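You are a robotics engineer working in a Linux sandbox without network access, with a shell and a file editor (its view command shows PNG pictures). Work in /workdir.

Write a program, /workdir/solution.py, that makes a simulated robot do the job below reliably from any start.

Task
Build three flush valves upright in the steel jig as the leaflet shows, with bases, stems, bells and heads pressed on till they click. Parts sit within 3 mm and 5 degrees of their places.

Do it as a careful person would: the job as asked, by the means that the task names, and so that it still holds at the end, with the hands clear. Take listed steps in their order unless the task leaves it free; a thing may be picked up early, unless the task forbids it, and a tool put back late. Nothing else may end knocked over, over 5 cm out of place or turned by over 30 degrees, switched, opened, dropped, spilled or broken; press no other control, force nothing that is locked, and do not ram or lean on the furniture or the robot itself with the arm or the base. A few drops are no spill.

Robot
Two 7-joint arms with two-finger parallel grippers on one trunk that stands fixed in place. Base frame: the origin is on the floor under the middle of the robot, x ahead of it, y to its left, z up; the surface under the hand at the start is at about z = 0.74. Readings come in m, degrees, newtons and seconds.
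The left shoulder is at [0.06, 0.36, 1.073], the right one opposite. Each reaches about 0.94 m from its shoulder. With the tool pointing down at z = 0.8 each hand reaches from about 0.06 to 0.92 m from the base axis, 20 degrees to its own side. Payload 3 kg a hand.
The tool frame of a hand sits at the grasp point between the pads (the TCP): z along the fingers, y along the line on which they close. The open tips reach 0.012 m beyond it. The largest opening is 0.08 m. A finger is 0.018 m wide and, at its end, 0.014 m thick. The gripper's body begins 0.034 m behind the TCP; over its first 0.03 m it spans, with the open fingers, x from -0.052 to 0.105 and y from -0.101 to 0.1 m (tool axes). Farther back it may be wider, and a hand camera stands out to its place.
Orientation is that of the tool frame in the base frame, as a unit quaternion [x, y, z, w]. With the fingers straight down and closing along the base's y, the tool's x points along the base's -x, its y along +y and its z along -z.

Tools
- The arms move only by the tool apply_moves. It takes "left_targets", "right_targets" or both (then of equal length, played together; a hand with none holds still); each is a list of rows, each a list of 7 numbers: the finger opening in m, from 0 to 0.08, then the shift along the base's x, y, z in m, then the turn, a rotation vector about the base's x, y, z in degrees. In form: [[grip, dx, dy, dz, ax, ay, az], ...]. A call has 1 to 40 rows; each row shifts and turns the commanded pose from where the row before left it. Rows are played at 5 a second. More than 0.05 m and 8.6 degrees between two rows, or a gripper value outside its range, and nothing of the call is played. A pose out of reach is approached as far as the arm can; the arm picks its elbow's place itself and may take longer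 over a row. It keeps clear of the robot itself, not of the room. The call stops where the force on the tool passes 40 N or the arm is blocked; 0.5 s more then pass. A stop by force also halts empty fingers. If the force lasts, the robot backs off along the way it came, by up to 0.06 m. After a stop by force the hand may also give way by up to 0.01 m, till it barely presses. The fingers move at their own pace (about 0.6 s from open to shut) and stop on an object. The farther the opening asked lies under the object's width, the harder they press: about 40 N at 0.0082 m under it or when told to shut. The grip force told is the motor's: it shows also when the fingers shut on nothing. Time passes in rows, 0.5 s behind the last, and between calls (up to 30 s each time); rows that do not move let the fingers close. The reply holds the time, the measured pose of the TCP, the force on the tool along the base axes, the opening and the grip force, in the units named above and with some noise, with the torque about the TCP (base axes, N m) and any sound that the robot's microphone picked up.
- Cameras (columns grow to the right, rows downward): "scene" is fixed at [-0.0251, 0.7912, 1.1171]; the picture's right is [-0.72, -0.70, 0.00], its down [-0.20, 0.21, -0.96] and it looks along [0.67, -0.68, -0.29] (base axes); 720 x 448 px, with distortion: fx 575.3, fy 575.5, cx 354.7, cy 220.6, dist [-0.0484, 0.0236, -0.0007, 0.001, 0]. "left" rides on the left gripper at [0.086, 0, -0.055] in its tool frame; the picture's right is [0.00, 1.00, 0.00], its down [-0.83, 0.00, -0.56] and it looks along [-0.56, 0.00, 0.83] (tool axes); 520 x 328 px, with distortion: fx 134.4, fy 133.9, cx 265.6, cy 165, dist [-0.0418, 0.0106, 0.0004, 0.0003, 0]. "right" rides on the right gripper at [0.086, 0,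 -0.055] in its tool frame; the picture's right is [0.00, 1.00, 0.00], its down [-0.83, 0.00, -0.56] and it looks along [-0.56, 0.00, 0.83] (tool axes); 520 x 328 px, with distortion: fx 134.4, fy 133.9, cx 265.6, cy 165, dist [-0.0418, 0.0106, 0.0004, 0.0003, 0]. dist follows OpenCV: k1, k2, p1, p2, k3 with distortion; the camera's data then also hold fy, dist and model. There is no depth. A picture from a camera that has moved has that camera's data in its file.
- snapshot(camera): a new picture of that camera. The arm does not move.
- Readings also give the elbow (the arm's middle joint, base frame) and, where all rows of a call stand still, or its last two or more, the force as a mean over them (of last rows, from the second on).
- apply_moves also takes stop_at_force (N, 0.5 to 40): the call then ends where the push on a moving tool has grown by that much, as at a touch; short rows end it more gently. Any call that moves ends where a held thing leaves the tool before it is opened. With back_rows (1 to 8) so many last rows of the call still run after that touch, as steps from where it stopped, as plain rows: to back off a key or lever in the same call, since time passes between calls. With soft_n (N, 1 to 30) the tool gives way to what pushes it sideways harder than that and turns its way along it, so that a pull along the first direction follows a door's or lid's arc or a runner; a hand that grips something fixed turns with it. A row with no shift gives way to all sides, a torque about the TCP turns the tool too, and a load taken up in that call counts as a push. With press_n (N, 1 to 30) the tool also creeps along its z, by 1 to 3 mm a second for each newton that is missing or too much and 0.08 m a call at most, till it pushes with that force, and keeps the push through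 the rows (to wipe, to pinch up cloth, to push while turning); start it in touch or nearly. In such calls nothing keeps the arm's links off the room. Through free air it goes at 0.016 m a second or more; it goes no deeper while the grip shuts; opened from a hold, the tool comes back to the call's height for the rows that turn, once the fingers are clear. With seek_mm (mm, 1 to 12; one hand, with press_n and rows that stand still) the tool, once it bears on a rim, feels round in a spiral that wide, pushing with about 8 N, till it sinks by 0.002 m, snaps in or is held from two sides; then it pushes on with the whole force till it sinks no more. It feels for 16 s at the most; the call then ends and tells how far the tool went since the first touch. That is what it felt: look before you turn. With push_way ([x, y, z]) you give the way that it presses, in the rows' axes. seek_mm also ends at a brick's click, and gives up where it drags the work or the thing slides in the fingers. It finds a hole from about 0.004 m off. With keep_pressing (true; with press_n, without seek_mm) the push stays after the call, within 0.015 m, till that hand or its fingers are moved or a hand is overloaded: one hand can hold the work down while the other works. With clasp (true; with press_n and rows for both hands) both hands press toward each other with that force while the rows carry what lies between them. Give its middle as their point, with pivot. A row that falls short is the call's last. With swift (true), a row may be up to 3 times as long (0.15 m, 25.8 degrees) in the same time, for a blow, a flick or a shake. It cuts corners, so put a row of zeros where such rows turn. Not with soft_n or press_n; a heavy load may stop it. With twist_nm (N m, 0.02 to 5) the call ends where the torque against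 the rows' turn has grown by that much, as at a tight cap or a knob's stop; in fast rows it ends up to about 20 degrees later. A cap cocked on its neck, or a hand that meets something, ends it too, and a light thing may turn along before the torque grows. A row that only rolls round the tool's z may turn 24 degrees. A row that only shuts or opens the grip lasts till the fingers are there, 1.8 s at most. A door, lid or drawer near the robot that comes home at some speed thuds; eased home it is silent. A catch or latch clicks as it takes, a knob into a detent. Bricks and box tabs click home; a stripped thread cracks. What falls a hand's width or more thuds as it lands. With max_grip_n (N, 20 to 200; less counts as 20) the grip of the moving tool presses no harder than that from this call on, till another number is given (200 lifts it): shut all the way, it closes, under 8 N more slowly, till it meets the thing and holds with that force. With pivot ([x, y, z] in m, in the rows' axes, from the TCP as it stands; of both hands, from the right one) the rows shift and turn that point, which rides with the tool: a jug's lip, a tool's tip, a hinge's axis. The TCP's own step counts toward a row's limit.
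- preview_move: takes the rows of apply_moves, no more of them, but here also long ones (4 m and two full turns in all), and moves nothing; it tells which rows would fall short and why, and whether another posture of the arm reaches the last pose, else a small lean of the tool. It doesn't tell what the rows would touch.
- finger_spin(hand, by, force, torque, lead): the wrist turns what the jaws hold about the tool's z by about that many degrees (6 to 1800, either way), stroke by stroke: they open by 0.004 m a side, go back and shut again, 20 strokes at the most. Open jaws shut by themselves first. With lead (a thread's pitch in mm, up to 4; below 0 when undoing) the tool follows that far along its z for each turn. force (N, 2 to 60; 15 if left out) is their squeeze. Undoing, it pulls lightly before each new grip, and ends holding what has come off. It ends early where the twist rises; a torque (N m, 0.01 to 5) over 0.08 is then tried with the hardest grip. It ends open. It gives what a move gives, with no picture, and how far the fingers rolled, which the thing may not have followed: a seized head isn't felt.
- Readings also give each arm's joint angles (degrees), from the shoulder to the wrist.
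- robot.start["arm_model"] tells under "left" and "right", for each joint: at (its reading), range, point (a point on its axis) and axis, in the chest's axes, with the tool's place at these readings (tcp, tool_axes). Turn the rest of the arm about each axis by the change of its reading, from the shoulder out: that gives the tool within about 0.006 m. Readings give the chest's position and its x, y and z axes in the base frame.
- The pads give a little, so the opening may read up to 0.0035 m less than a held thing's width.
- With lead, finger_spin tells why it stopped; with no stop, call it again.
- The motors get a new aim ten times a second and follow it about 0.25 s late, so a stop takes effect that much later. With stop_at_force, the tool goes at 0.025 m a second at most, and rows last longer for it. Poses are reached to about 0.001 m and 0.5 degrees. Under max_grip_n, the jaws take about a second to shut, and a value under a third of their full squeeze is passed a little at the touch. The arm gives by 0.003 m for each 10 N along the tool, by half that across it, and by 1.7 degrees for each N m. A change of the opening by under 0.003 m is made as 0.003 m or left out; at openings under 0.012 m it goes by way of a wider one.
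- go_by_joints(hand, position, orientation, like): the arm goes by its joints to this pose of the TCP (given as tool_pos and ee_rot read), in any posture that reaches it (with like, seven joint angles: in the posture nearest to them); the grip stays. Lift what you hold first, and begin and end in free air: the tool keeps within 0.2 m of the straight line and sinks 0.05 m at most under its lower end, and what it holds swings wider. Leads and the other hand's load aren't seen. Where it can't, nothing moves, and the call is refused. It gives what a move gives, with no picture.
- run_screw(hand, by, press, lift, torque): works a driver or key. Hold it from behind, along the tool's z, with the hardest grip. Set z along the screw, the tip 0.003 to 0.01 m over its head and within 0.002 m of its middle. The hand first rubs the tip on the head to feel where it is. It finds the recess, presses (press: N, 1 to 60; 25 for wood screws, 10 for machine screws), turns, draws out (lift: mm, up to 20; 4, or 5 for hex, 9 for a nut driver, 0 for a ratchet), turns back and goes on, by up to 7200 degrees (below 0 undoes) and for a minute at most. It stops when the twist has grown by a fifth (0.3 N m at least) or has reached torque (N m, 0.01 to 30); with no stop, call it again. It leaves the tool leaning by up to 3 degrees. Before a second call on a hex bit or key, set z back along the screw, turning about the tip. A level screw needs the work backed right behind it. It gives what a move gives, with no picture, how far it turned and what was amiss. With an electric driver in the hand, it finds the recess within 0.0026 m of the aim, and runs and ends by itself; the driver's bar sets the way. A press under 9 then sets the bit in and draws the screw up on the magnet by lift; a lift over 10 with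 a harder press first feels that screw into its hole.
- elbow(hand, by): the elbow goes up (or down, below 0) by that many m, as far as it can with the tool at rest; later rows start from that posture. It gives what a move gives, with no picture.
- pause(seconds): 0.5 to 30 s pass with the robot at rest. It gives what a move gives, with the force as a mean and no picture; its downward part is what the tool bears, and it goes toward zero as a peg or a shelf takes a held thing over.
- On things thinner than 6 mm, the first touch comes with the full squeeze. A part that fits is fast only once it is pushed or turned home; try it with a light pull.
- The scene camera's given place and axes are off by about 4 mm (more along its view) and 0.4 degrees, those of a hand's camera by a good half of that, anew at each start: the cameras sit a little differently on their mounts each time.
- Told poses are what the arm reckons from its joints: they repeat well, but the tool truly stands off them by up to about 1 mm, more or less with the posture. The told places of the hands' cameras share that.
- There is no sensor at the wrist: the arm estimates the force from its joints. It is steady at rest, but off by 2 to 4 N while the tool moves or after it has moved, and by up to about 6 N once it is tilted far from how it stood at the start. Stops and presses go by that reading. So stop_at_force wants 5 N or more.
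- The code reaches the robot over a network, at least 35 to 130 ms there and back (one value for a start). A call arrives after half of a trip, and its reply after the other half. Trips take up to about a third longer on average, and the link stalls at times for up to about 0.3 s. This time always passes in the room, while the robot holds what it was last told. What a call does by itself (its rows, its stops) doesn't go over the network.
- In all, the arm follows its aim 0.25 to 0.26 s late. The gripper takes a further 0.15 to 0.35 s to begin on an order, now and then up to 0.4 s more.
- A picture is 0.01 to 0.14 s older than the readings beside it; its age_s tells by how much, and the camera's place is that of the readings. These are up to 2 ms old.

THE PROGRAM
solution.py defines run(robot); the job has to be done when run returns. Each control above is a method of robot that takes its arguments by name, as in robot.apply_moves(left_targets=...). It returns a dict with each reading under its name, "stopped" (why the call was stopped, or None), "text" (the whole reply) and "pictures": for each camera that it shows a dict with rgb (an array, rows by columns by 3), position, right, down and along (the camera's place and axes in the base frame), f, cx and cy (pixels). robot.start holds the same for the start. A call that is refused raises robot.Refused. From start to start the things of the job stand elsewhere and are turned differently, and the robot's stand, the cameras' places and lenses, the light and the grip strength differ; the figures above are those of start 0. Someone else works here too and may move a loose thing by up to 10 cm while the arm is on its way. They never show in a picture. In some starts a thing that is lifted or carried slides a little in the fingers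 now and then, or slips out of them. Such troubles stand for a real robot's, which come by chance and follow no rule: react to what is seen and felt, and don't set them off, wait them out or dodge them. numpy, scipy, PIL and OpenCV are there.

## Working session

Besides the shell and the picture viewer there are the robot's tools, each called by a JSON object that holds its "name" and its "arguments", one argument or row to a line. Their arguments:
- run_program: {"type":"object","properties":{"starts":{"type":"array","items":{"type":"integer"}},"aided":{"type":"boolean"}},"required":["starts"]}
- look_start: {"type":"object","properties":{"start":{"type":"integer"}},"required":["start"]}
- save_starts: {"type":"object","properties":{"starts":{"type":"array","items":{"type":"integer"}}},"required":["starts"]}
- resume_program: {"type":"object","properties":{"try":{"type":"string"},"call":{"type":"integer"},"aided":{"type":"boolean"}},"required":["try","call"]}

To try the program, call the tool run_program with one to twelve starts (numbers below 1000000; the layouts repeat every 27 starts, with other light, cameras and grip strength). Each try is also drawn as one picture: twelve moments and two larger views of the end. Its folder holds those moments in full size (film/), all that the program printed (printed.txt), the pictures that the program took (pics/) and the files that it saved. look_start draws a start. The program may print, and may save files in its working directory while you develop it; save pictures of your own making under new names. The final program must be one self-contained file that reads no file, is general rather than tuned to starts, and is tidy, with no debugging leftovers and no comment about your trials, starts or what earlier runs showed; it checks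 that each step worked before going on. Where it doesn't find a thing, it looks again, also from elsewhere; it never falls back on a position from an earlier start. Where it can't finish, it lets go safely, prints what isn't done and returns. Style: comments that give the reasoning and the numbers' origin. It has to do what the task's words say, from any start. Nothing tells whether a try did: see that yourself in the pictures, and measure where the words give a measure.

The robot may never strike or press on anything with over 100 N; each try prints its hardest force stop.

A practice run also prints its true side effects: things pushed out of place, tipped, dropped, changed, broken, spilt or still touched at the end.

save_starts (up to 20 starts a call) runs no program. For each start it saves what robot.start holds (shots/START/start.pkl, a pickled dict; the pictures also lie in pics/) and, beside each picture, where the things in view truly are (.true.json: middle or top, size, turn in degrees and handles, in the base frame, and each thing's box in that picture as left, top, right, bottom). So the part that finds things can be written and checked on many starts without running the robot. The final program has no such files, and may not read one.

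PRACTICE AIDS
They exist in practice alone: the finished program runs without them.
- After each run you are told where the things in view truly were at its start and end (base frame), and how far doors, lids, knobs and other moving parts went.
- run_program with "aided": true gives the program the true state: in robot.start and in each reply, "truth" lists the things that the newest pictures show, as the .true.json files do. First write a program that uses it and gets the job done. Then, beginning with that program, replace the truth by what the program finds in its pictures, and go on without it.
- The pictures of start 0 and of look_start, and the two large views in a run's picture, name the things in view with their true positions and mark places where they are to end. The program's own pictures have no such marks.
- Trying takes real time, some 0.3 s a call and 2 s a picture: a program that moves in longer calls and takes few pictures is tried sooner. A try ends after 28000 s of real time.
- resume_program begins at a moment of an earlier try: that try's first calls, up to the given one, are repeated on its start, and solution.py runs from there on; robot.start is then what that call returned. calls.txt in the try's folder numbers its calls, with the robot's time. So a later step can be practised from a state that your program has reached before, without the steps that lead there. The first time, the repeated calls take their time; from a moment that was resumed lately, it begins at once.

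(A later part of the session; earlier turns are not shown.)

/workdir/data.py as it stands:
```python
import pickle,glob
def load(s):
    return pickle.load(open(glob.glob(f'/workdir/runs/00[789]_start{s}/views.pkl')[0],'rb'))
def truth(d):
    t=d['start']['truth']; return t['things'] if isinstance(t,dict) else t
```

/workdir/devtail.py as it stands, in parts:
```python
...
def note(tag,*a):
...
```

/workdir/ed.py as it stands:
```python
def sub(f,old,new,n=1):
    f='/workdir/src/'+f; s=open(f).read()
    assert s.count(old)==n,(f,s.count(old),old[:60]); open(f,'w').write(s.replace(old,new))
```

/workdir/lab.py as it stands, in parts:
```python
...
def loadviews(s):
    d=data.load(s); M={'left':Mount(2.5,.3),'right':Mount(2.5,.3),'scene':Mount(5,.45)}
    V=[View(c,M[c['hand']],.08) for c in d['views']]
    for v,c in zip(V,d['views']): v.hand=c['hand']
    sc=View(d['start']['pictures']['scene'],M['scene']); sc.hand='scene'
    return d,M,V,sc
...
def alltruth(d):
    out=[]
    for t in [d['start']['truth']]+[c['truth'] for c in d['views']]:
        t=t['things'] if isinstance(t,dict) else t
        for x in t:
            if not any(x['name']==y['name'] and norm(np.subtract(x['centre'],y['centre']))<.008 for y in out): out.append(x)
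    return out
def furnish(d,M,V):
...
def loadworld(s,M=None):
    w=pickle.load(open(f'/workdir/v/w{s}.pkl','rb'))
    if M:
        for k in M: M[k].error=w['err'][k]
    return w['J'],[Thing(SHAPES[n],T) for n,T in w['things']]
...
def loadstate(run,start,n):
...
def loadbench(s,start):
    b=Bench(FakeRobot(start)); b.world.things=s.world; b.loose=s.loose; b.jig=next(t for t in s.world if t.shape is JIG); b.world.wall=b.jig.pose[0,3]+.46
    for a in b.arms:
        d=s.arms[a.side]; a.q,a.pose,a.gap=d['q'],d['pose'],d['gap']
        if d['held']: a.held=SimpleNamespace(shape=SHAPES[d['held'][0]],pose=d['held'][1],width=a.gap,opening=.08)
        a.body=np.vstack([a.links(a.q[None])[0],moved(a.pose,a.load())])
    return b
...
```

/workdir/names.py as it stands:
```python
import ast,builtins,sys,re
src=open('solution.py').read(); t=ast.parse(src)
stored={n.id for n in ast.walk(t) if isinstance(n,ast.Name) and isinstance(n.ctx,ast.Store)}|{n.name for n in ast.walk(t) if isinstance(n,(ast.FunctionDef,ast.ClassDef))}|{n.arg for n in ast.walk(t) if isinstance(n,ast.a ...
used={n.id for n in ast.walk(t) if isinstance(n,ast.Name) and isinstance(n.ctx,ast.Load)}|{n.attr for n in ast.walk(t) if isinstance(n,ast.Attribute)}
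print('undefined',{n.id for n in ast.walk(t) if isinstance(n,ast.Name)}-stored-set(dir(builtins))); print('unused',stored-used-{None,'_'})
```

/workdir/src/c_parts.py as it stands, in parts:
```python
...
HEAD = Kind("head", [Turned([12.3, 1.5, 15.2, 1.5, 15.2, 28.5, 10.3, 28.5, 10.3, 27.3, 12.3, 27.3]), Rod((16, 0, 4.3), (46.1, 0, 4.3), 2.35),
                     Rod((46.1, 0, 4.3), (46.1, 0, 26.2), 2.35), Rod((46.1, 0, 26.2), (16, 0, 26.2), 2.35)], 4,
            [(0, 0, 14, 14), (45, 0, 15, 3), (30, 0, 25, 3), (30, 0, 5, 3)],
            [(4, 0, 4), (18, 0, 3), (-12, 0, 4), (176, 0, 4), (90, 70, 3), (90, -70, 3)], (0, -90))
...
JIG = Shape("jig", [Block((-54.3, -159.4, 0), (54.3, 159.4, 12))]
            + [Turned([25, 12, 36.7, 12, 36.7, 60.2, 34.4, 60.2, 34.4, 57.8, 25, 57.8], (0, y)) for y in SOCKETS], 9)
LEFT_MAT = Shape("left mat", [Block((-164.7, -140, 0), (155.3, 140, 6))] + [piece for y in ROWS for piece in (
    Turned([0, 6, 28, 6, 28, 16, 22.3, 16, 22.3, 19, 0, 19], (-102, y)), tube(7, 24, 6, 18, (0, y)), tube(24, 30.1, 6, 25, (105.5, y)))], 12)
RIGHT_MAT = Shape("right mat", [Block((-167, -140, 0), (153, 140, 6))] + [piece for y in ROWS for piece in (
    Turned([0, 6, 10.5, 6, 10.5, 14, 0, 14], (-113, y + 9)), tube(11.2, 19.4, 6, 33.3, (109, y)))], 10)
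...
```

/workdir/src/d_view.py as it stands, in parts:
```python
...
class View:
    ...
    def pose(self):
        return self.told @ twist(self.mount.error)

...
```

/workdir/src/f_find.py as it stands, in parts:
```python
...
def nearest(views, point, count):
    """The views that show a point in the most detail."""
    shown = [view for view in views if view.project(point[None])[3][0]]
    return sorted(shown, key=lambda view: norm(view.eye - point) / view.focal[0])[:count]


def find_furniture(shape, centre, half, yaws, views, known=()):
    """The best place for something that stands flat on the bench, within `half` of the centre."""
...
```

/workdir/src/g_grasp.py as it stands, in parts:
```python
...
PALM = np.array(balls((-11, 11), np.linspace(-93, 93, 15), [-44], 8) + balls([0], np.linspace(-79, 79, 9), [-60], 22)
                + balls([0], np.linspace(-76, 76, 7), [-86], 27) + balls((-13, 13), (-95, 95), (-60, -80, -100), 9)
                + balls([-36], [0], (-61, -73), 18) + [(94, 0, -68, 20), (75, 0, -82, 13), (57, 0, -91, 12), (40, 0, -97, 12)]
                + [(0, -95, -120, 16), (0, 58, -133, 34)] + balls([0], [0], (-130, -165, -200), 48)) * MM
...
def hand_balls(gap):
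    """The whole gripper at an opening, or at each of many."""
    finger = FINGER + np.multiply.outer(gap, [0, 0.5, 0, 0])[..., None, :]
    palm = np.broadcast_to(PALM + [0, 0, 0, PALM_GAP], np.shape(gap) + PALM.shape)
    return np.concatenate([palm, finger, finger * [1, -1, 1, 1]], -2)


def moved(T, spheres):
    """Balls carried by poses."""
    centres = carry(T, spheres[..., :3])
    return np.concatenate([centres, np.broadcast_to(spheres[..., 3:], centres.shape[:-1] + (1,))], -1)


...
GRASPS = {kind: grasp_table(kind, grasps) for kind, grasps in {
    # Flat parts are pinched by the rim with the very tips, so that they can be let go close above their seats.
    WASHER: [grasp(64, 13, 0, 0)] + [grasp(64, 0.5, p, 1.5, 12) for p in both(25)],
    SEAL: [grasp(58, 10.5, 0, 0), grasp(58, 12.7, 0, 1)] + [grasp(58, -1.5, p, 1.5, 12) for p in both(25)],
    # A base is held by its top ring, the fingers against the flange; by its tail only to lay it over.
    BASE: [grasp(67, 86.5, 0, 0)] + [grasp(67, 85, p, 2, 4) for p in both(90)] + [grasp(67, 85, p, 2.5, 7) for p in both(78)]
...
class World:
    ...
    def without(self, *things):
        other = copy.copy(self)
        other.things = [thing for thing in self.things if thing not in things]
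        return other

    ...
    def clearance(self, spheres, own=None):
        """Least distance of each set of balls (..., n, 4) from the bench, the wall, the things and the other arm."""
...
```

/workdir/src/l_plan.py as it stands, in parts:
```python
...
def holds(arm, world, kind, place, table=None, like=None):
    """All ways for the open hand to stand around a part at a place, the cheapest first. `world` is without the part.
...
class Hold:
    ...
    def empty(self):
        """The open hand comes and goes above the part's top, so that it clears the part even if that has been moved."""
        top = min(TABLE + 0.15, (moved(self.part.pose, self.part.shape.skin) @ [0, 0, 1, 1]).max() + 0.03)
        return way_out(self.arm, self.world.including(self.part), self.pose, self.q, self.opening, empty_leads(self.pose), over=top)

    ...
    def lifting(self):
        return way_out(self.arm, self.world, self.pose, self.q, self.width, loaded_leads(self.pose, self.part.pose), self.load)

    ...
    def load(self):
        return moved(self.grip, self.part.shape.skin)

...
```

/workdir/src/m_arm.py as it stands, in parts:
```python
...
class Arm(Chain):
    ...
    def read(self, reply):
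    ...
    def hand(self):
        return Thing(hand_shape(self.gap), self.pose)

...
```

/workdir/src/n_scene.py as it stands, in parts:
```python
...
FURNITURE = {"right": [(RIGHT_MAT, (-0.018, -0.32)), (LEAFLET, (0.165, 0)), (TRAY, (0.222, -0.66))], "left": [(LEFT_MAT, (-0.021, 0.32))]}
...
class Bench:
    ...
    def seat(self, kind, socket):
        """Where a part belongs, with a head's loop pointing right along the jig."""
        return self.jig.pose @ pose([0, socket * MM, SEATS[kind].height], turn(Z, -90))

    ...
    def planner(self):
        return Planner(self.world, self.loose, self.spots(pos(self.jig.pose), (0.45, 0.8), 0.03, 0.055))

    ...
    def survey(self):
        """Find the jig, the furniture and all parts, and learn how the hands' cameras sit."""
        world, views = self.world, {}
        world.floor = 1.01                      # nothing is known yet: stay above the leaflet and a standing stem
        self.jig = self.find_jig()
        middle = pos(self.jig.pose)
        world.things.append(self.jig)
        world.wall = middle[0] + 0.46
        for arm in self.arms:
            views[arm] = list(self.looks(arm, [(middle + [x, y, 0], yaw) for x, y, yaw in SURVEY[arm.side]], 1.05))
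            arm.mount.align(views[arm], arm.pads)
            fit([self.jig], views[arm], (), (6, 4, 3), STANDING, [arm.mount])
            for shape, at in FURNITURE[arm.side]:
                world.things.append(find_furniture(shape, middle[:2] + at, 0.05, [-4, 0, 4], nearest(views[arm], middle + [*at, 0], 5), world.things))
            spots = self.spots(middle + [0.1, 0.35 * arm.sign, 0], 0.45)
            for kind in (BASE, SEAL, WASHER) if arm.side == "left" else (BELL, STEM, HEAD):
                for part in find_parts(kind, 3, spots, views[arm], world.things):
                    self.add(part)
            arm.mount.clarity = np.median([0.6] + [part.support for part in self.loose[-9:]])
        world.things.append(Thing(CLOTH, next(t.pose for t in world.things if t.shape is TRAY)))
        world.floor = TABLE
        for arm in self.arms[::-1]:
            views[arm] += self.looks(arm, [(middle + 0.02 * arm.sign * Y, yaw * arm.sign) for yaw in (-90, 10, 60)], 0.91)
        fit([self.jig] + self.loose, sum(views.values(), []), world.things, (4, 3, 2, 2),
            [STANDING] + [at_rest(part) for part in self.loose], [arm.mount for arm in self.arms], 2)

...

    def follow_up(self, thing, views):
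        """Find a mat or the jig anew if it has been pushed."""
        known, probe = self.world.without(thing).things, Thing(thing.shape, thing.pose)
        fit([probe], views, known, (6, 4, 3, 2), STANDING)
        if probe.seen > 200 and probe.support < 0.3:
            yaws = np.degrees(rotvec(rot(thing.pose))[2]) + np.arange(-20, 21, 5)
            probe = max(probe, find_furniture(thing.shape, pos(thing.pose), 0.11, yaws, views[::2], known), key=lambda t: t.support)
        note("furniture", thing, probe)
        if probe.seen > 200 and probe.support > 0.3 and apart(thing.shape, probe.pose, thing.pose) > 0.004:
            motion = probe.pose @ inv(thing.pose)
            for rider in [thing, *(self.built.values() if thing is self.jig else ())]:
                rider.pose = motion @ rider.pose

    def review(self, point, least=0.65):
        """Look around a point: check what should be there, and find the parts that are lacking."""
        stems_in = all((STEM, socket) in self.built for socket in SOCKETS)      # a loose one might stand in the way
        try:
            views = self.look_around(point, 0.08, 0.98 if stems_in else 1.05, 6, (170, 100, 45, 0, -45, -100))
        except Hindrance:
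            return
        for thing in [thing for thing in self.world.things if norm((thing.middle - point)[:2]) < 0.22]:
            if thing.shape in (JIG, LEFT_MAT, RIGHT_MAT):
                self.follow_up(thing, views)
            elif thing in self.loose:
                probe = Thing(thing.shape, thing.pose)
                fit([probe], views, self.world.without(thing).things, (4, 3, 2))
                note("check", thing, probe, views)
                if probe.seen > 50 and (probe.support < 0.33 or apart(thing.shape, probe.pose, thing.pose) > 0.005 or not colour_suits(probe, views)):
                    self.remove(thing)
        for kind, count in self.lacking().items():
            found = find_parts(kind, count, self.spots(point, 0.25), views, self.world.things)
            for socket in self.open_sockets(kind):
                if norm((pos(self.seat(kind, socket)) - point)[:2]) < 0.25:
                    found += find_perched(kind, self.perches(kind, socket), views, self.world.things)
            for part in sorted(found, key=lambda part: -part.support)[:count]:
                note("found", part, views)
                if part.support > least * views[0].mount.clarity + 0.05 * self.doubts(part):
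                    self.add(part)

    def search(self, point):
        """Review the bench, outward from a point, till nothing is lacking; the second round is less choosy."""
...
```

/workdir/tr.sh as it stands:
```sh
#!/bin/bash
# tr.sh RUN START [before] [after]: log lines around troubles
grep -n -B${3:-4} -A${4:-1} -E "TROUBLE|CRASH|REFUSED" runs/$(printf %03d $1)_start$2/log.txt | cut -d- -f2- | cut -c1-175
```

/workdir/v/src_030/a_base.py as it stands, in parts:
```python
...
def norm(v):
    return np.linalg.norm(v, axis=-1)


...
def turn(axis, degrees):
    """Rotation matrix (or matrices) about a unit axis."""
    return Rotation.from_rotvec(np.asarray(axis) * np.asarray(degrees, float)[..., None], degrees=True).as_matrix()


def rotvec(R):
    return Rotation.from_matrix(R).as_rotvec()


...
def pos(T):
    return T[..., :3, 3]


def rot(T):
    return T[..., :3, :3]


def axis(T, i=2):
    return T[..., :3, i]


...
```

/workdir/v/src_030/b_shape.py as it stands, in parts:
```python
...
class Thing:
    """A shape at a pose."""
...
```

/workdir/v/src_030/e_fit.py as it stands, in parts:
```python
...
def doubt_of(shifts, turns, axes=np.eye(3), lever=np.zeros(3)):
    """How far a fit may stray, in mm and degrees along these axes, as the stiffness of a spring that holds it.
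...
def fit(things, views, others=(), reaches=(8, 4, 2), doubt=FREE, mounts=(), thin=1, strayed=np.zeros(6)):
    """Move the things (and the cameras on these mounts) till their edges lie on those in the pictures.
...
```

```bash
cd /workdir && export OMP_NUM_THREADS=1 OPENBLAS_NUM_THREADS=1; cat > t36.py <<'E'
from lab import *
for st in map(int,sys.argv[1:]):
    d,M,V,sc=loadviews(st); J,K,R,L=furnish(d,M,V); _,ref=loadworld(st)
    parts=[t for t in ref if isinstance(t.shape,Kind)]; out=[]; t0=time.time()
    f=lambda t:'%s %.1f %.2f'%(np.round((pos(t.pose)-J)[:2]*1e3),np.degrees(rotvec(rot(t.pose)))[2],t.support)
    for t,vs in((K[1],L),(K[2],R)):
        vs=nearest(vs,t.middle,5)
        u=find_furniture(t.shape,pos(t.pose),.016,np.degrees(rotvec(rot(t.pose))[2])+np.array([-2,0,2]),vs,[k for k in K if k is not t]+parts)
        out.append(f(t)+' -> '+f(u))
    print(st,*out,'%.1fs'%(time.time()-t0),sep=' | ',flush=True)
E
(python t36.py 6 14 23 9 2 > v/o1.txt 2>&1 &) ; python t36.py 17 26 13 21 12 > v/o2.txt 2>&1; sleep 5; cat v/o1.txt v/o2.txt | sort -n
```

```text
2 | [-22. 319.] 0.0 0.33 -> [-20. 319.] 0.1 0.72 | [ -18. -320.] -0.0 0.64 -> [ -18. -320.] -0.0 0.75 | 1.0s
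6 | [-23. 329.] 1.6 0.45 -> [-23. 328.] 1.6 0.84 | [ -14. -323.] 1.2 0.50 -> [ -14. -323.] 1.2 0.70 | 0.9s
9 | [-15. 327.] -0.9 0.41 -> [-20. 327.] -1.0 0.83 | [ -22. -324.] -0.7 0.60 -> [ -22. -324.] -0.6 0.83 | 1.2s
12 | [-23. 319.] 0.7 0.43 -> [-24. 319.] 0.7 0.75 | [  -6. -335.] 1.1 0.62 -> [  -6. -335.] 1.1 0.79 | 1.0s
13 | [-22. 320.] -0.2 0.32 -> [-21. 320.] -0.2 0.61 | [ -19. -319.] -0.1 0.68 -> [ -19. -319.] -0.1 0.84 | 1.0s
14 | [-15. 320.] -0.3 0.37 -> [-19. 320.] -0.4 0.70 | [ -19. -320.] -0.1 0.66 -> [ -18. -320.] -0.1 0.77 | 0.9s
17 | [-17. 327.] 3.3 0.40 -> [-19. 326.] 2.5 0.81 | [ -18. -320.] 0.1 0.51 -> [ -18. -320.] 0.1 0.81 | 0.9s
21 | [-20. 320.] -0.0 0.46 -> [-21. 320.] -0.0 0.83 | [ -18. -320.] 0.0 0.49 -> [ -18. -320.] 0.1 0.77 | 1.1s
23 | [-15. 319.] -0.1 0.41 -> [-20. 319.] -0.1 0.81 | [ -19. -319.] -0.1 0.58 -> [ -18. -319.] -0.1 0.77 | 0.9s
26 | [-11. 327.] -0.6 0.46 -> [-12. 327.] -1.1 0.83 | [ -18. -320.] -0.0 0.67 -> [ -19. -320.] -0.0 0.86 | 0.9s
```

```bash
cd /workdir && export OMP_NUM_THREADS=1 OPENBLAS_NUM_THREADS=1; python - <<'E'
from ed import sub
s=open('src/n_scene.py').read()
a=s.index('    def follow_up(self'); b=s.index('    def review(self')
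sub('n_scene.py',s[a:b],'''    def follow_up(self, mat, views):
        """Fit a mat anew, knowing what stands on it. If it has been pushed, look for it farther off."""
        known, yaw = self.world.without(mat).things, np.degrees(rotvec(rot(mat.pose))[2])
        for half, turns in ((0.016, np.arange(-2, 3, 2)), (0.11, np.arange(-20, 21, 5))):
            probe = find_furniture(mat.shape, pos(mat.pose), half, yaw + turns, nearest(views, mat.middle, 5) or views, known)
            note("furniture", mat, probe)
            if probe.seen > 300 and probe.support > 0.42:
                mat.pose = probe.pose
            if probe.seen < 300 or probe.support > 0.42:
                break

''')
sub('n_scene.py','''            if thing.shape in (JIG, LEFT_MAT, RIGHT_MAT):''','''            if thing.shape in (LEFT_MAT, RIGHT_MAT):''')
sub('n_scene.py','''            arm.mount.clarity = np''','''            self.follow_up(next(t for t in world.things if t.shape is FURNITURE[arm.side][0][0]), views[arm])
            arm.mount.clarity = np''')
E
python build.py dev && python names.py
```

```text
2124 lines
undefined set()
unused {'face'}
```

{"name": "run_program", "arguments": {
  "starts": [109,110,111,112,113,114],
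  "aided": true
}}

```text
start 109: the program ran to its end; ended at 1129 s after 828 calls; force stops 0; side effects: none; picture: runs/034_start109/film.png
truly, at the start (base frame, m): outlet washer middle [0.467, 0.377, 0.759], turned -90.0 degrees; disc seal middle [0.569, 0.377, 0.76], turned -90.0 degrees; outlet washer middle [0.467, 0.28, 0.759], turned -90.0 degrees; disc seal middle [0.569, 0.28, 0.76], turned -90.0 degrees; outlet washer middle [0.467, 0.183, 0.759], turned -90.0 degrees; disc seal middle [0.569, 0.183, 0.76], turned -90.0 degrees; outlet base middle [0.675, 0.377, 0.787], turned -90.0 degrees; overflow stem middle [0.681, -0.263, 0.866], turned -90.0 degrees; valve bell middle [0.4, -0.067, 0.776], turned 123.0 degrees; lifting head middle [0.479, -0.188, 0.754], turned 9.0 degrees; outlet base middle [0.675, 0.28, 0.787], turned -65.0 degrees; overflow stem middle [0.774, -0.365, 0.763], turned 0.0 degrees; valve bell middle [0.569, -0.36, 0.805], turned -50.0 degrees; lifting head middle [0.421, -0.355, 0.76], turned 126.0 degrees; outlet base middle [0.675, 0.183, 0.787], turned -40.0 degrees; overflow stem middle [0.886, -0.472, 0.764], turned -68.0 degrees
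truly, at the end (base frame, m): disc seal middle [0.591, 0.07, 0.812], turned -138.0 degrees; disc seal middle [0.59, -0.149, 0.812], turned -172.0 degrees; disc seal middle [0.591, -0.04, 0.812], turned -119.0 degrees; outlet base middle [0.59, -0.04, 0.797], turned -170.0 degrees; overflow stem middle [0.591, 0.07, 0.928], turned -89.0 degrees; valve bell middle [0.591, 0.071, 0.89], turned 18.0 degrees; lifting head middle [0.591, -0.056, 1.034], turned -91.0 degrees; outlet base middle [0.591, -0.149, 0.797], turned -55.0 degrees; overflow stem middle [0.591, -0.04, 0.928], turned -118.0 degrees; valve bell middle [0.59, -0.04, 0.89], turned -10.0 degrees; lifting head middle [0.59, -0.165, 1.034], turned -92.0 degrees; outlet base middle [0.591, 0.071, 0.797], turned -59.0 degrees; overflow stem middle [0.59, -0.149, 0.928], turned 112.0 degrees; valve bell middle [0.591, -0.149, 0.89], turned 30.0 degrees; lifting head middle [0.591, 0.054, 1.034], turned -91.0 degrees
Not this time: the washer has missed its seat.
Not this time: the washer did not come between the fingers.
All three valves are built.

start 110: the program ran to its end; ended at 1071 s after 771 calls; force stops 0; side effects: none; picture: runs/034_start110/film.png
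truly, at the start (base frame, m): outlet washer middle [0.417, 0.327, 0.759], turned -90.0 degrees; disc seal middle [0.519, 0.327, 0.76], turned -90.0 degrees; outlet washer middle [0.417, 0.23, 0.759], turned -90.0 degrees; disc seal middle [0.519, 0.23, 0.76], turned -90.0 degrees; outlet washer middle [0.417, 0.133, 0.759], turned -90.0 degrees; disc seal middle [0.519, 0.133, 0.76], turned -90.0 degrees; outlet base middle [0.625, 0.327, 0.787], turned -90.0 degrees; overflow stem middle [0.714, -0.358, 0.764], turned 33.0 degrees; valve bell middle [0.519, -0.313, 0.805], turned -90.0 degrees; lifting head middle [0.419, -0.143, 0.754], turned -18.0 degrees; outlet base middle [0.625, 0.23, 0.787], turned -65.0 degrees; overflow stem middle [0.631, -0.41, 0.866], turned -90.0 degrees; valve bell middle [0.519, -0.41, 0.805], turned -50.0 degrees; lifting head middle [0.351, -0.305, 0.758], turned -10.0 degrees; outlet base middle [0.625, 0.133, 0.787], turned -40.0 degrees; overflow stem middle [0.654, -0.548, 0.764], turned -99.0 degrees
truly, at the end (base frame, m): outlet washer middle [0.54, 0.02, 0.801], turned -86.0 degrees; disc seal middle [0.54, 0.019, 0.812], turned -170.0 degrees; outlet washer middle [0.541, -0.089, 0.801], turned -153.0 degrees; disc seal middle [0.541, -0.201, 0.812], turned -120.0 degrees; outlet washer middle [0.541, -0.2, 0.801], turned -88.0 degrees; disc seal middle [0.54, -0.09, 0.812], turned -91.0 degrees; outlet base middle [0.54, 0.02, 0.797], turned -179.0 degrees; overflow stem middle [0.54, -0.09, 0.928], turned -51.0 degrees; valve bell middle [0.541, -0.2, 0.89], turned -90.0 degrees; lifting head middle [0.54, -0.106, 1.034], turned -90.0 degrees; outlet base middle [0.541, -0.089, 0.797], turned -85.0 degrees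; overflow stem middle [0.54, 0.019, 0.928], turned -48.0 degrees; valve bell middle [0.541, -0.089, 0.89], turned 149.0 degrees; lifting head middle [0.54, 0.003, 1.034], turned -91.0 degrees; outlet base middle [0.541, -0.2, 0.797], turned -88.0 degrees; overflow stem middle [0.541, -0.201, 0.928], turned -92.0 degrees
All three valves are built.

start 111: the program ran to its end; ended at 1117 s after 819 calls; force stops 0; side effects: none; picture: runs/034_start111/film.png
truly, at the start (base frame, m): outlet washer middle [0.467, 0.327, 0.759], turned -90.0 degrees; disc seal middle [0.569, 0.327, 0.76], turned -90.0 degrees; outlet washer middle [0.467, 0.23, 0.759], turned -90.0 degrees; disc seal middle [0.569, 0.23, 0.76], turned -90.0 degrees; outlet washer middle [0.467, 0.133, 0.759], turned -90.0 degrees; disc seal middle [0.569, 0.133, 0.76], turned -90.0 degrees; outlet base middle [0.675, 0.327, 0.787], turned -90.0 degrees; overflow stem middle [0.788, -0.367, 0.764], turned 3.0 degrees; valve bell middle [0.408, -0.142, 0.776], turned 164.0 degrees; lifting head middle [0.429, -0.271, 0.76], turned 160.0 degrees; outlet base middle [0.675, 0.23, 0.787], turned -65.0 degrees; overflow stem middle [0.646, -0.286, 0.768], turned 173.0 degrees; valve bell middle [0.567, -0.411, 0.805], turned -50.0 degrees; lifting head middle [0.386, -0.498, 0.757], turned 125.0 degrees; outlet base middle [0.675, 0.133, 0.787], turned -40.0 degrees; overflow stem middle [0.738, -0.522, 0.768], turned 82.0 degrees
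truly, at the end (base frame, m): disc seal middle [0.591, 0.02, 0.812], turned -120.0 degrees; outlet washer middle [0.591, -0.2, 0.801], turned -120.0 degrees; disc seal middle [0.589, -0.089, 0.812], turned -89.0 degrees; disc seal middle [0.591, -0.201, 0.812], turned -110.0 degrees; outlet base middle [0.59, -0.089, 0.797], turned -161.0 degrees; overflow stem middle [0.591, -0.201, 0.928], turned -59.0 degrees; valve bell middle [0.591, 0.021, 0.89], turned 22.0 degrees; lifting head middle [0.591, 0.004, 1.034], turned -90.0 degrees; outlet base middle [0.591, -0.2, 0.797], turned -85.0 degrees; overflow stem middle [0.591, 0.02, 0.928], turned 176.0 degrees; valve bell middle [0.59, -0.089, 0.89], turned 0.0 degrees; lifting head middle [0.386, -0.498, 0.757], turned 125.0 degrees; outlet base middle [0.591, 0.021, 0.797], turned -100.0 degrees; overflow stem middle [0.589, -0.089, 0.928], turned -57.0 degrees; valve bell middle [0.591, -0.2, 0.89], turned 0.0 degrees; lifting head middle [0.589, -0.106, 1.034], turned -90.0 degrees
Not this time: the washer has missed its seat.
Not this time: the bell is not where it was.
Valve 3 from the left lacks its head.

start 112: the program ran to its end; ended at 1222 s after 851 calls; force stops 1, the hardest at 40 N; side effects: none; picture: runs/034_start112/film.png
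truly, at the start (base frame, m): outlet washer middle [0.412, 0.324, 0.759], turned -87.0 degrees; disc seal middle [0.514, 0.329, 0.76], turned -87.0 degrees; outlet washer middle [0.417, 0.227, 0.759], turned -87.0 degrees; disc seal middle [0.519, 0.232, 0.76], turned -87.0 degrees; outlet washer middle [0.423, 0.13, 0.759], turned -87.0 degrees; disc seal middle [0.524, 0.135, 0.76], turned -87.0 degrees; outlet base middle [0.62, 0.335, 0.787], turned -87.0 degrees; overflow stem middle [0.631, -0.313, 0.866], turned -90.0 degrees; valve bell middle [0.362, -0.176, 0.776], turned -159.0 degrees; lifting head middle [0.37, -0.322, 0.76], turned -142.0 degrees; outlet base middle [0.625, 0.238, 0.787], turned -62.0 degrees; overflow stem middle [0.494, -0.47, 0.769], turned -134.0 degrees; valve bell middle [0.519, -0.41, 0.805], turned -50.0 degrees; lifting head middle [0.368, -0.407, 0.76], turned -148.0 degrees; outlet base middle [0.63, 0.141, 0.787], turned -37.0 degrees; overflow stem middle [0.834, -0.545, 0.764], turned -58.0 degrees
truly, at the end (base frame, m): disc seal middle [0.539, 0.02, 0.812], turned -167.0 degrees; disc seal middle [0.539, -0.089, 0.812], turned -95.0 degrees; disc seal middle [0.539, -0.199, 0.812], turned -119.0 degrees; outlet base middle [0.54, -0.2, 0.797], turned -128.0 degrees; overflow stem middle [0.539, 0.02, 0.928], turned -112.0 degrees; valve bell middle [0.54, 0.02, 0.89], turned 73.0 degrees; lifting head middle [0.54, 0.004, 1.034], turned -89.0 degrees; outlet base middle [0.54, -0.089, 0.797], turned -123.0 degrees; overflow stem middle [0.539, -0.199, 0.928], turned -93.0 degrees; valve bell middle [0.54, -0.2, 0.89], turned -61.0 degrees; lifting head middle [0.54, -0.105, 1.034], turned -90.0 degrees; outlet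 base middle [0.54, 0.02, 0.797], turned -107.0 degrees; overflow stem middle [0.54, -0.089, 0.928], turned -2.0 degrees; valve bell middle [0.54, -0.089, 0.89], turned -154.0 degrees; lifting head middle [0.539, -0.215, 1.034], turned -90.0 degrees
Not this time: a move was stopped (stopped in row 1 (left hand): the force on the tool passed its limit at 40 N (the readings are from after the stop); the commanded pose is now the measured one).
All three valves are built.

start 113: the program ran to its end; ended at 1022 s after 777 calls; force stops 0; side effects: none; picture: runs/034_start113/film.png
truly, at the start (base frame, m): outlet washer middle [0.567, 0.427, 0.759], turned -90.0 degrees; disc seal middle [0.669, 0.427, 0.76], turned -90.0 degrees; outlet washer middle [0.567, 0.33, 0.759], turned -90.0 degrees; disc seal middle [0.669, 0.33, 0.76], turned -90.0 degrees; outlet washer middle [0.567, 0.233, 0.759], turned -90.0 degrees; disc seal middle [0.669, 0.233, 0.76], turned -90.0 degrees; outlet base middle [0.775, 0.427, 0.787], turned -90.0 degrees; overflow stem middle [0.785, -0.217, 0.866], turned -90.0 degrees; valve bell middle [0.547, -0.053, 0.776], turned 112.0 degrees; lifting head middle [0.699, -0.212, 0.76], turned 61.0 degrees; outlet base middle [0.775, 0.33, 0.787], turned -65.0 degrees; overflow stem middle [0.823, -0.285, 0.765], turned 166.0 degrees; valve bell middle [0.672, -0.314, 0.805], turned -50.0 degrees; lifting head middle [0.562, -0.32, 0.76], turned -90.0 degrees; outlet base middle [0.775, 0.233, 0.787], turned -40.0 degrees; overflow stem middle [0.849, -0.479, 0.763], turned -81.0 degrees
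truly, at the end (base frame, m): outlet washer middle [0.691, 0.01, 0.801], turned -110.0 degrees; disc seal middle [0.691, 0.121, 0.812], turned -150.0 degrees; outlet washer middle [0.691, -0.1, 0.801], turned -79.0 degrees; disc seal middle [0.69, 0.01, 0.812], turned -140.0 degrees; outlet washer middle [0.69, 0.121, 0.801], turned -61.0 degrees; disc seal middle [0.691, -0.101, 0.812], turned -68.0 degrees; outlet base middle [0.69, 0.121, 0.797], turned -111.0 degrees; overflow stem middle [0.691, 0.121, 0.928], turned -70.0 degrees; valve bell middle [0.69, 0.121, 0.89], turned 62.0 degrees; lifting head middle [0.69, -0.117, 1.034], turned -91.0 degrees; outlet base middle [0.691, -0.1, 0.797], turned -55.0 degrees; overflow stem middle [0.69, 0.01, 0.928], turned -71.0 degrees; valve bell middle [0.691, 0.01, 0.89], turned -20.0 degrees; lifting head middle [0.691, 0.105, 1.034], turned -90.0 degrees; outlet base middle [0.691, 0.01, 0.797], turned -49.0 degrees; overflow stem middle [0.691, -0.101, 0.928], turned -41.0 degrees
All three valves are built.

start 114: the program ran to its end; ended at 1118 s after 816 calls; force stops 0; side effects: none; picture: runs/034_start114/film.png
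truly, at the start (base frame, m): outlet washer middle [0.563, 0.433, 0.759], turned -88.0 degrees; disc seal middle [0.665, 0.436, 0.76], turned -88.0 degrees; outlet washer middle [0.566, 0.336, 0.759], turned -88.0 degrees; disc seal middle [0.668, 0.339, 0.76], turned -88.0 degrees; outlet washer middle [0.568, 0.239, 0.759], turned -88.0 degrees; disc seal middle [0.67, 0.242, 0.76], turned -88.0 degrees; outlet base middle [0.771, 0.439, 0.787], turned -88.0 degrees; overflow stem middle [0.783, -0.213, 0.866], turned -89.0 degrees; valve bell middle [0.671, -0.216, 0.805], turned -89.0 degrees; lifting head middle [0.534, -0.098, 0.754], turned 27.0 degrees; outlet base middle [0.774, 0.342, 0.787], turned -63.0 degrees; overflow stem middle [0.785, -0.31, 0.866], turned -89.0 degrees; valve bell middle [0.673, -0.313, 0.805], turned -49.0 degrees; lifting head middle [0.505, -0.255, 0.76], turned 32.0 degrees; outlet base middle [0.776, 0.245, 0.787], turned -38.0 degrees; overflow stem middle [0.832, -0.462, 0.763], turned -55.0 degrees
truly, at the end (base frame, m): outlet washer middle [0.69, 0.011, 0.801], turned -109.0 degrees; disc seal middle [0.689, 0.121, 0.812], turned -148.0 degrees; outlet washer middle [0.69, -0.1, 0.801], turned -88.0 degrees; disc seal middle [0.688, 0.01, 0.812], turned -137.0 degrees; outlet washer middle [0.69, 0.121, 0.801], turned -56.0 degrees; disc seal middle [0.69, -0.099, 0.812], turned -138.0 degrees; outlet base middle [0.69, -0.1, 0.797], turned -168.0 degrees; overflow stem middle [0.689, 0.121, 0.928], turned -40.0 degrees; valve bell middle [0.69, -0.1, 0.89], turned -79.0 degrees; lifting head middle [0.689, 0.104, 1.034], turned -91.0 degrees; outlet base middle [0.69, 0.011, 0.797], turned -84.0 degrees; overflow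 stem middle [0.689, 0.01, 0.928], turned -127.0 degrees; valve bell middle [0.69, 0.011, 0.89], turned -129.0 degrees; lifting head middle [0.69, -0.115, 1.034], turned -89.0 degrees; outlet base middle [0.69, 0.121, 0.797], turned -49.0 degrees; overflow stem middle [0.69, -0.099, 0.928], turned -108.0 degrees
All three valves are built.
```

```bash
cd /workdir; for s in 109 111 112; do echo == $s; grep survey runs/034_start$s/log.txt | cut -c1-200; ./tr.sh 34 $s 4 2; done; tail -22 runs/034_start111/log.txt | cut -c1-170
```

```text
== 109
129 survey [] 18 jig [590.4 -39.6] [-0.7  0.1 -0.1  0.1  0.3 -0.1] [-0.  -0.2  0.6 -0.3  0.1  0. ]
254 sight sup 0.70/114 [ 0.2 -0.9]  | held [-0.2 -0.1  0.2  0.1 -0.3  0. ] err[ 1.5 -0.9 -0.3]/1
258 above washer [ 0.   0.4 12.8] F [ 0.3 -0.4  0.4] 
260 touch washer [0.7 0.3 1.7] F [1.5 0.3 1. ] STOP
269 inspect #18 washer sup 0.68/122 [-0.5  1.4  3. ] tilt 0.0 err[-0.3  0.4  2.6]/0
37:269 trouble TROUBLE the washer has missed its seat call 195 [609.7  93.7 880. ]
280 inspect #19 washer sup 0.69/123 [-0.7  1.5  3.4] tilt 0.0 err[-0.3  0.4  3. ]/0
280 plan ----- washer left h13 p0 cost 0.3  [589.7  71.4 804. ] call 204 real 345 s
286 seen #20 washer sup 0.64 0.64/66 [-0.6  0.5 -0.1 -0.   0.  -0. ] err[-0.9  0.9  2.9]/0 
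288 seen #21 washer sup 0.67 0.60/71 [-0.9  0.9 -0.2 -0.   0.  -0. ] err[-1.2  1.3  2.8]/0 
296 grip gap 61.1 1.2 [-0.3  0.1  0.1 -0.2 -0.1 -0.1] [ 0.3 -0.1  0.7]
43:297 trouble TROUBLE the washer did not come between the fingers call 218 [588.5  72.4 813.9]
329 furniture left mat sup 0.74/646 [-0.6 -0.1  0.1]
329 found #22 washer sup 0.78/272 [590.5  69.2 799.7] tilt 1 err[ 0.5 -0.8 -1.3]/0
== 111
131 survey [('stem', 0.44), ('stem', 0.34)] 18 jig [589.9 -89.7] [ 0.5 -0.  -0.2  0.  -0.3  0.1] [-0.   0.   0.3 -0.1  0.1  0.1]
253 sight sup 0.47/99 [ 0.3 -0.3]  | held [ 0.1  0.1 -0.1 -0.1  0.  -0. ] err[-0.9 -3.6 -0.4]/0
255 above washer [ 0.5 -0.7 11.4] F [ 0.2 -0.6 -0.2] 
258 touch washer [ 0.5 -1.3  1.6] F [-0.3 -0.6  0.6] STOP
268 inspect #18 washer sup 0.64/125 [0.4 0.8 3.1] tilt 0.0 err[0.  0.1 3.4]/0
37:268 trouble TROUBLE the washer has missed its seat call 192 [608.9  42.9 879.9]
279 inspect #19 washer sup 0.64/114 [0.1 1.2 1.1] tilt 5.4 err[-0.3  0.7  1.5]/0
279 plan ----- base left h86 p0 cost 0.5  [674.4 230.  788.6] call 200 real 352 s
-
860 HEARD apply  snap
860 press bell [1.6 0.6 0.8] F [0.2 0.  2.4] STOP
864 plan ----- bell right h76 p74 cost 0.8  [ 577.7 -562.3  778.5] call 639 real 1238 s
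873 seen #84 bell sup 0.23 0.23/99 [ -1.4 -12.2   0.3   0.8  -0.1   3.1]  L *0.12@12 0.21@3 0.22@2
604.8  885.2]
902 furniture right mat sup 0.79/778 [-0.3 -0.2  0.1]
902 found #85 bell sup 0.85/583 [ 541.3 -579.9  778.3] tilt 97 
== 112
137 survey [('stem', 0.49)] 18 jig [539.6 -90.5] [-0.4  0.1 -0.3  0.1  0.1 -0.3] [-0.3 -0.6  0.1 -0.3  0.1 -0. ]
287 plan ----- base left h86 p0 cost 0.4  [619.5 334.1 787.1] call 189 real 357 s
299 seen #19 base sup 0.76 0.76/130 [ 0.4 -0.1 -0.1  0.  -0.  -0. ] err[-0.1 -1.1  0. ]/0 
302 seen #20 base sup 0.77 0.73/131 [ 0.5 -0.1 -0.1  0.  -0.  -0. ] err[-0. -1. -0.]/0 
310 STOPPED apply_moves stopped in row 1 (left hand): the force on the tool passed its limit at 40 N (the readings are from after the stop); the commanded pose is now the meas
41:310 trouble TROUBLE a move was stopped (stopped in row 1 (left hand): the force on the tool passed its limit at 40 N (the readings are from after the stop); the commanded p
346 furniture left mat sup 0.73/668 [-0.2  0.1  0.2]
346 check base sup 0.71/776 moved 3.1 err[-1.6 -0.3  1.9]/0
998 press head [ 1.2 -1.3  1.5] F [-0.5 -0.9  0.7] STOP
1000 plan ----- head right h17 p0 cost 0.6  [ 428.  -634.7  754.8] call 733 real 1446 s
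1010 seen #97 head sup 0.75 0.75/108 [-0.7  0.1 -0.1 -0.1  0.1  0.1]  
1012 seen #98 head sup 0.78 0.74/105 [-0.7  0.2 -0.1 -0.1  0.1  0.1]  
1019 grip gap 31.1 37.0 [-0.   0.5  0.1 -0.  -0.4 -0.2] [-1.9 -0.9  1.3]
1022 held #99 head sup 0.70/76 [ 1.3  0.5 -1.8  0.1  0.4 -0.1]  L  
1027 held #100 head sup 0.61/75 [ 0.  -0.1 -0.  -0.  -0.  -1. ]   
1030 held #101 head sup 0.65/75 [-0.  -0.  -0.1 -0.   0.  -0.3]   
1030 sight sup 0.69/32 [-0.6  0.1] err[ 0.6  0.3 -0. ]/0 | held [ 0.2 -0.1 -0.3 -0.2 -0.2  0.2] 
1033 above head [ 0.2  0.3 33.3] F [-1.4 -1.2  1.5] 
1037 touch head [ 0.5  0.1 11.2] F [-1.4 -0.1  2.6] STOP
1041 HEARD apply  snap
1041 press head [1.3 0.1 1.7] F [-2.2 -1.4  3.5] STOP
1044 plan none
1067 furniture right mat sup 0.85/680 [-0.6  0.2 -0.1]
1067 check head sup 0.72/523 moved 3.3 err[-0.4  1.2  0.7]/19
1067 plan none
1095 furniture right mat sup 0.86/683 [0.1 0.1 0. ]
1095 check head sup 0.70/525 moved 3.2 err[-0.2  1.1  0.7]/19
1105 head #102 sup 0.64/178 [ 0.4  0.2 -0.  -0.   0.   0.9] err[-0.6 -0.2  0.5]/1 
1114 head #103 sup 0.66/184 [-0.4  0.3 -0.  -0.  -0.  -0.5]  
1117 end real 1593 s
```

```bash
cd /workdir && export OMP_NUM_THREADS=1 OPENBLAS_NUM_THREADS=1; ls runs/034_start111/plan0*.pkl | tail -3; cat > t37.py <<'E'
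from lab import *
import glob
f=sorted(glob.glob('runs/034_start111/plan0*.pkl'))[-1].split('/')[-1]
s=loadstate(34,111,f); b=loadbench(s,111%27); P=b.planner()
part=b.loose[0]; print(part.shape.name,part.middle,rot(part.pose).round(2), pos(next(t for t in s.world if t.shape is RIGHT_MAT).pose))
print((moved(part.pose,part.shape.skin)@[0,0,1,-1]).min())
for arm in b.arms:
    H=holds(arm,P.world.without(part),part.shape,part.pose); print(arm.side,len(H))
    for h in H[:12]: print(h.number,round(h.cost,1),h.empty and round(h.empty.cost,1),h.lifting and round(h.lifting.cost,1))
    G=holds(arm,P.world.without(part),part.shape,b.seat(HEAD,-110)); print(' places',len(G),[(h.number,round(h.to_put,1)) for h in G[:30]])
table=GRASPS[HEAD]; T=part.pose@table.pose; hand=moved(T,hand_balls(table.opening)); w=P.world.without(part)
print(np.c_[np.arange(len(T)),axis(T)[:,2],w.clearance(hand[:,:len(PALM)])*1e3,w.clearance(hand[:,len(PALM):])*1e3][axis(T)[:,2]<.1].round(1)[:60].tolist())
E
python t37.py; sed -n 189,204p runs/034_start112/calls.txt | tr '\n' ';'
```

```text
runs/034_start111/plan0733.pkl
runs/034_start111/plan0767.pkl
runs/034_start111/plan0785.pkl
head [ 0.387  -0.4963  0.7588] [[-0.55  0.81  0.22]
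 [ 0.83  0.56  0.02]
 [-0.11  0.2  -0.97]] [ 0.5716 -0.4096  0.74  ]
0.7436011421986458
left 0
 places 34 [(np.int64(20), inf), (np.int64(22), inf), (np.int64(18), inf), (np.int64(28), np.float64(0.6)), (np.int64(24), np.float64(0.7)), (np.int64(59), inf), (np.int64(30), np.float64(0.8)), (np.int64(34), np.float64(1.0)), (np.int64(17), np.float64(1.0)), (np.int64(57), inf), (np.int64(61), inf), (np.int64(11), np.float64(1.1)), (np.int64(13), np.float64(1.2)), (np.int64(67), np.float64(1.0)), (np.int64(23), inf), (np.int64(63), np.float64(1.1)), (np.int64(7), np.float64(1.3)), (np.int64(69), np.float64(1.2)), (np.int64(19), inf), (np.int64(56), np.float64(1.4)), (np.int64(52), np.float64(1.6)), (np.int64(46), np.float64(1.5)), (np.int64(84), np.float64(1.4)), (np.int64(73), np.float64(1.5)), (np.int64(62), inf), (np.int64(86), np.float64(1.5)), (np.int64(50), np.float64(1.5)), (np.int64(82), np.float64(1.5)), (np.int64(58), inf), (np.int64(15), inf)]
right 4
96 1.4 0.0 0.0
36 2.1 0.0 0.0
97 2.7 0.5 0.1
1 3.1 0.1 0.0
 places 60 [(np.int64(21), np.float64(0.1)), (np.int64(15), np.float64(0.3)), (np.int64(27), np.float64(0.4)), (np.int64(19), np.float64(0.4)), (np.int64(23), np.float64(0.4)), (np.int64(22), np.float64(0.4)), (np.int64(13), np.float64(0.5)), (np.int64(25), np.float64(0.6)), (np.int64(60), np.float64(0.5)), (np.int64(14), np.float64(0.7)), (np.int64(33), np.float64(0.6)), (np.int64(17), np.float64(0.6)), (np.int64(29), np.float64(0.6)), (np.int64(8), np.float64(0.7)), (np.int64(16), np.float64(0.6)), (np.int64(35), np.float64(0.8)), (np.int64(54), np.float64(0.7)), (np.int64(10), np.float64(0.8)), (np.int64(7), np.float64(0.8)), (np.int64(66), np.float64(0.8)), (np.int64(58), np.float64(0.8)), (np.int64(62), np.float64(0.8)), (np.int64(20), np.float64(1.1)), (np.int64(61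), np.float64(0.9)), (np.int64(52), np.float64(0.9)), (np.int64(64), np.float64(0.9)), (np.int64(72), np.float64(1.0)), (np.int64(53), np.float64(1.1)), (np.int64(56), np.float64(1.0)), (np.int64(11), np.float64(1.0))]
[[0.0, -0.6, -34.5, 2.0], [1.0, -0.9, 5.9, 1.5], [2.0, -0.7, -24.7, -0.8], [3.0, -0.8, -0.1, -1.1], [4.0, -0.8, -11.7, -1.9], [5.0, -0.7, -13.2, -1.8], [36.0, -0.9, 27.4, 1.5], [37.0, -0.6, 7.9, 2.0], [38.0, -0.8, 19.2, -1.1], [39.0, -0.7, 11.4, -0.8], [40.0, -0.7, 12.6, -1.8], [41.0, -0.8, 13.1, -1.9], [42.0, -0.9, 1.4, -3.4], [43.0, -0.8, -5.0, -6.0], [44.0, -0.7, -18.1, -6.7], [75.0, -0.9, 22.5, -3.4], [76.0, -0.8, 14.4, -6.0], [77.0, -0.7, 7.7, -6.7], [78.0, -0.5, -41.9, 4.0], [79.0, -0.8, -1.6, 4.3], [80.0, -0.1, -85.3, 4.7], [81.0, -0.5, -46.0, 4.0], [83.0, -0.2, -81.0, 4.6], [85.0, 0.1, -101.3, -0.4], [90.0, 0.1, -50.2, -0.4], [92.0, -0.2, -23.9, 4.6], [94.0, -0.5, -4.4, 4.0], [95.0, -0.1, -27.3, 4.7], [96.0, -0.8, 26.5, 4.3], [97.0, -0.5, 4.3, 4.0]]
189 287.4 s snapshot;190 290.2 s go_by_joints;191 292.1 s go_by_joints;192 293.9 s go_by_joints;193 295.0 s apply_moves;194 298.4 s go_by_joints;195 299.6 s pause;196 299.7 s snapshot;197 301.0 s apply_moves;198 302.2 s pause;199 302.3 s snapshot;200 305.0 s apply_moves;201 306.2 s apply_moves;202 307.0 s apply_moves;203 307.9 s apply_moves;204 308.7 s apply_moves;
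```

```bash
cd /workdir && export OMP_NUM_THREADS=1 OPENBLAS_NUM_THREADS=1; cat > t38.py <<'E'
from lab import *
import glob,re
for st in range(27):
    d=data.load(st); T=alltruth(d); print(st,[int(x['tilt']) for x in T if 'head' in x['name']],[int(x['tilt']) for x in T if 'bell' in x['name'] and 'board' not in x['name']],end=' | ')
print()
FLIP=pose([0,0,.0305],turn(X,180))
for f in sorted(glob.glob('/workdir/runs/03[04]_*/log.txt')):
    run=int(f.split('/')[-2][:3]); st=int(f.split('start')[1].split('/')[0]); L=[l for l in open(f)]
    out=[]
    for i,l in enumerate(L):
        m=re.search(r'(seen|found|held) #(\d+) head',l)
        if not m or (m[1]=='seen' and ' grip ' not in L[i+1]) or (m[1]=='held' and ' grip ' not in L[i-1]): continue
        s=loadstate(run,st,int(m[2])); a=s.things[0]; r=[]
        for T in (a.pose,a.pose@FLIP):
            t=Thing(HEAD,T); fit([t],s.views,s.known,(2,2),doubt_of([1]*3,[2]*3)); r.append(t.support)
        out.append('%s %.2f %+.2f'%(m[1][0],r[0],r[1]-r[0]))
    print(st,' | '.join(out))
E
python t38.py
```

```text
0 [0, 11] [0, 0] | 1 [0, 0] [94, 0] | 2 [0, 7] [0, 0] | 3 [0, 20] [94, 0] | 4 [0, 0] [94, 0] | 5 [0, 0] [94, 0] | 6 [0, 12] [0, 0] | 7 [0, 0] [94, 0] | 8 [0, 0] [94, 94] | 9 [0, 0] [0, 0] | 10 [0, 6] [0, 0] | 11 [0, 15] [94, 0] | 12 [0, 0] [94, 0] | 13 [0, 0] [0, 0] | 14 [0, 16] [94, 0] | 15 [0, 0] [0, 0] | 16 [0, 0] [0, 0] | 17 [0, 11] [0, 0] | 18 [0, 8] [0, 0] | 19 [0, 14] [0, 0] | 20 [0, 0] [94, 0] | 21 [0, 0] [90, 94] | 22 [0, 15] [0, 0] | 23 [0, 0] [0, 0] | 24 [0, 0] [0, 0] | 25 [0, 13] [90, 0] | 26 [0, 0] [94, 0] | 
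108 s 0.68 +0.02 | h 0.61 -0.05 | s 0.76 +0.03 | h 0.73 -0.04 | f 0.82 -0.07 | s 0.74 -0.01 | h 0.56 -0.02
121 s 0.67 -0.07 | h 0.54 +0.01 | s 0.68 +0.04 | h 0.64 -0.04 | s 0.71 +0.01 | h 0.74 -0.01
131 s 0.82 +0.01 | h 0.60 -0.11 | s 0.76 +0.02 | h 0.53 -0.03
132 s 0.79 +0.06 | h 0.69 -0.03 | s 0.79 -0.00 | h 0.66 -0.04 | s 0.78 -0.02 | h 0.65 -0.08
109 s 0.76 +0.03 | h 0.64 -0.03 | s 0.79 -0.02 | h 0.68 -0.05 | s 0.74 -0.11 | h 0.65 -0.00
110 s 0.70 -0.03 | h 0.58 -0.02 | s 0.71 -0.09 | h 0.62 -0.05 | s 0.70 -0.01 | h 0.60 -0.07
111 s 0.71 +0.02 | h 0.60 -0.08 | s 0.78 +0.01 | h 0.71 -0.03
112 s 0.77 +0.07 | h 0.67 -0.05 | s 0.78 -0.13 | h 0.66 -0.03 | s 0.63 -0.02 | h 0.56 +0.00
113 s 0.77 -0.02 | h 0.69 -0.03 | s 0.72 +0.03 | h 0.54 +0.01 | s 0.70 -0.00 | h 0.63 -0.11
114 s 0.76 -0.02 | h 0.60 -0.05 | s 0.75 +0.01 | h 0.69 -0.00 | s 0.78 +0.01 | h 0.68 -0.05
```

```bash
cd /workdir
cat > solution.py <<'E'
import numpy as np
def run(robot):
    def base():
        t=robot.snapshot(camera='left'); t=t['truth']; t=t['things'] if isinstance(t,dict) else t
        x=min([x for x in t if 'base' in x['name']],key=lambda x:np.linalg.norm(np.subtract(x['centre'],[.62,.335,.79])))
        return np.round(np.array(x['centre'])*1e3,1),x['tilt']
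    def mv(tag,rows,**k):
        r=robot.apply_moves(left_targets=rows,**k)
        print(tag,np.round(np.array(r['left_tool_pos'])*1e3,1),'gap %.1f'%(r['left_finger_gap']*1e3),r['left_finger_force'],r['left_wrist_force'],(r['stopped'] or '')[:60],*base())
    s=robot.start; print(s['left_tool_pos'],s['left_finger_gap'],s['left_wrist_force'],s['left_ee_rot'],*base())
    Z=[0]*6
    mv('close',[[.047]+Z]*2)
    mv('close',[[.047]+Z]*2)
    for dz in (0,0,.001,.001,-.001,-.001,-.001,-.001):
        mv('open',[[.072]+Z]*2+[[.072,0,0,dz,0,0,0]]*1)
        mv(' close',[[.047]+Z]*4)
E
```

```text
(no output)
```

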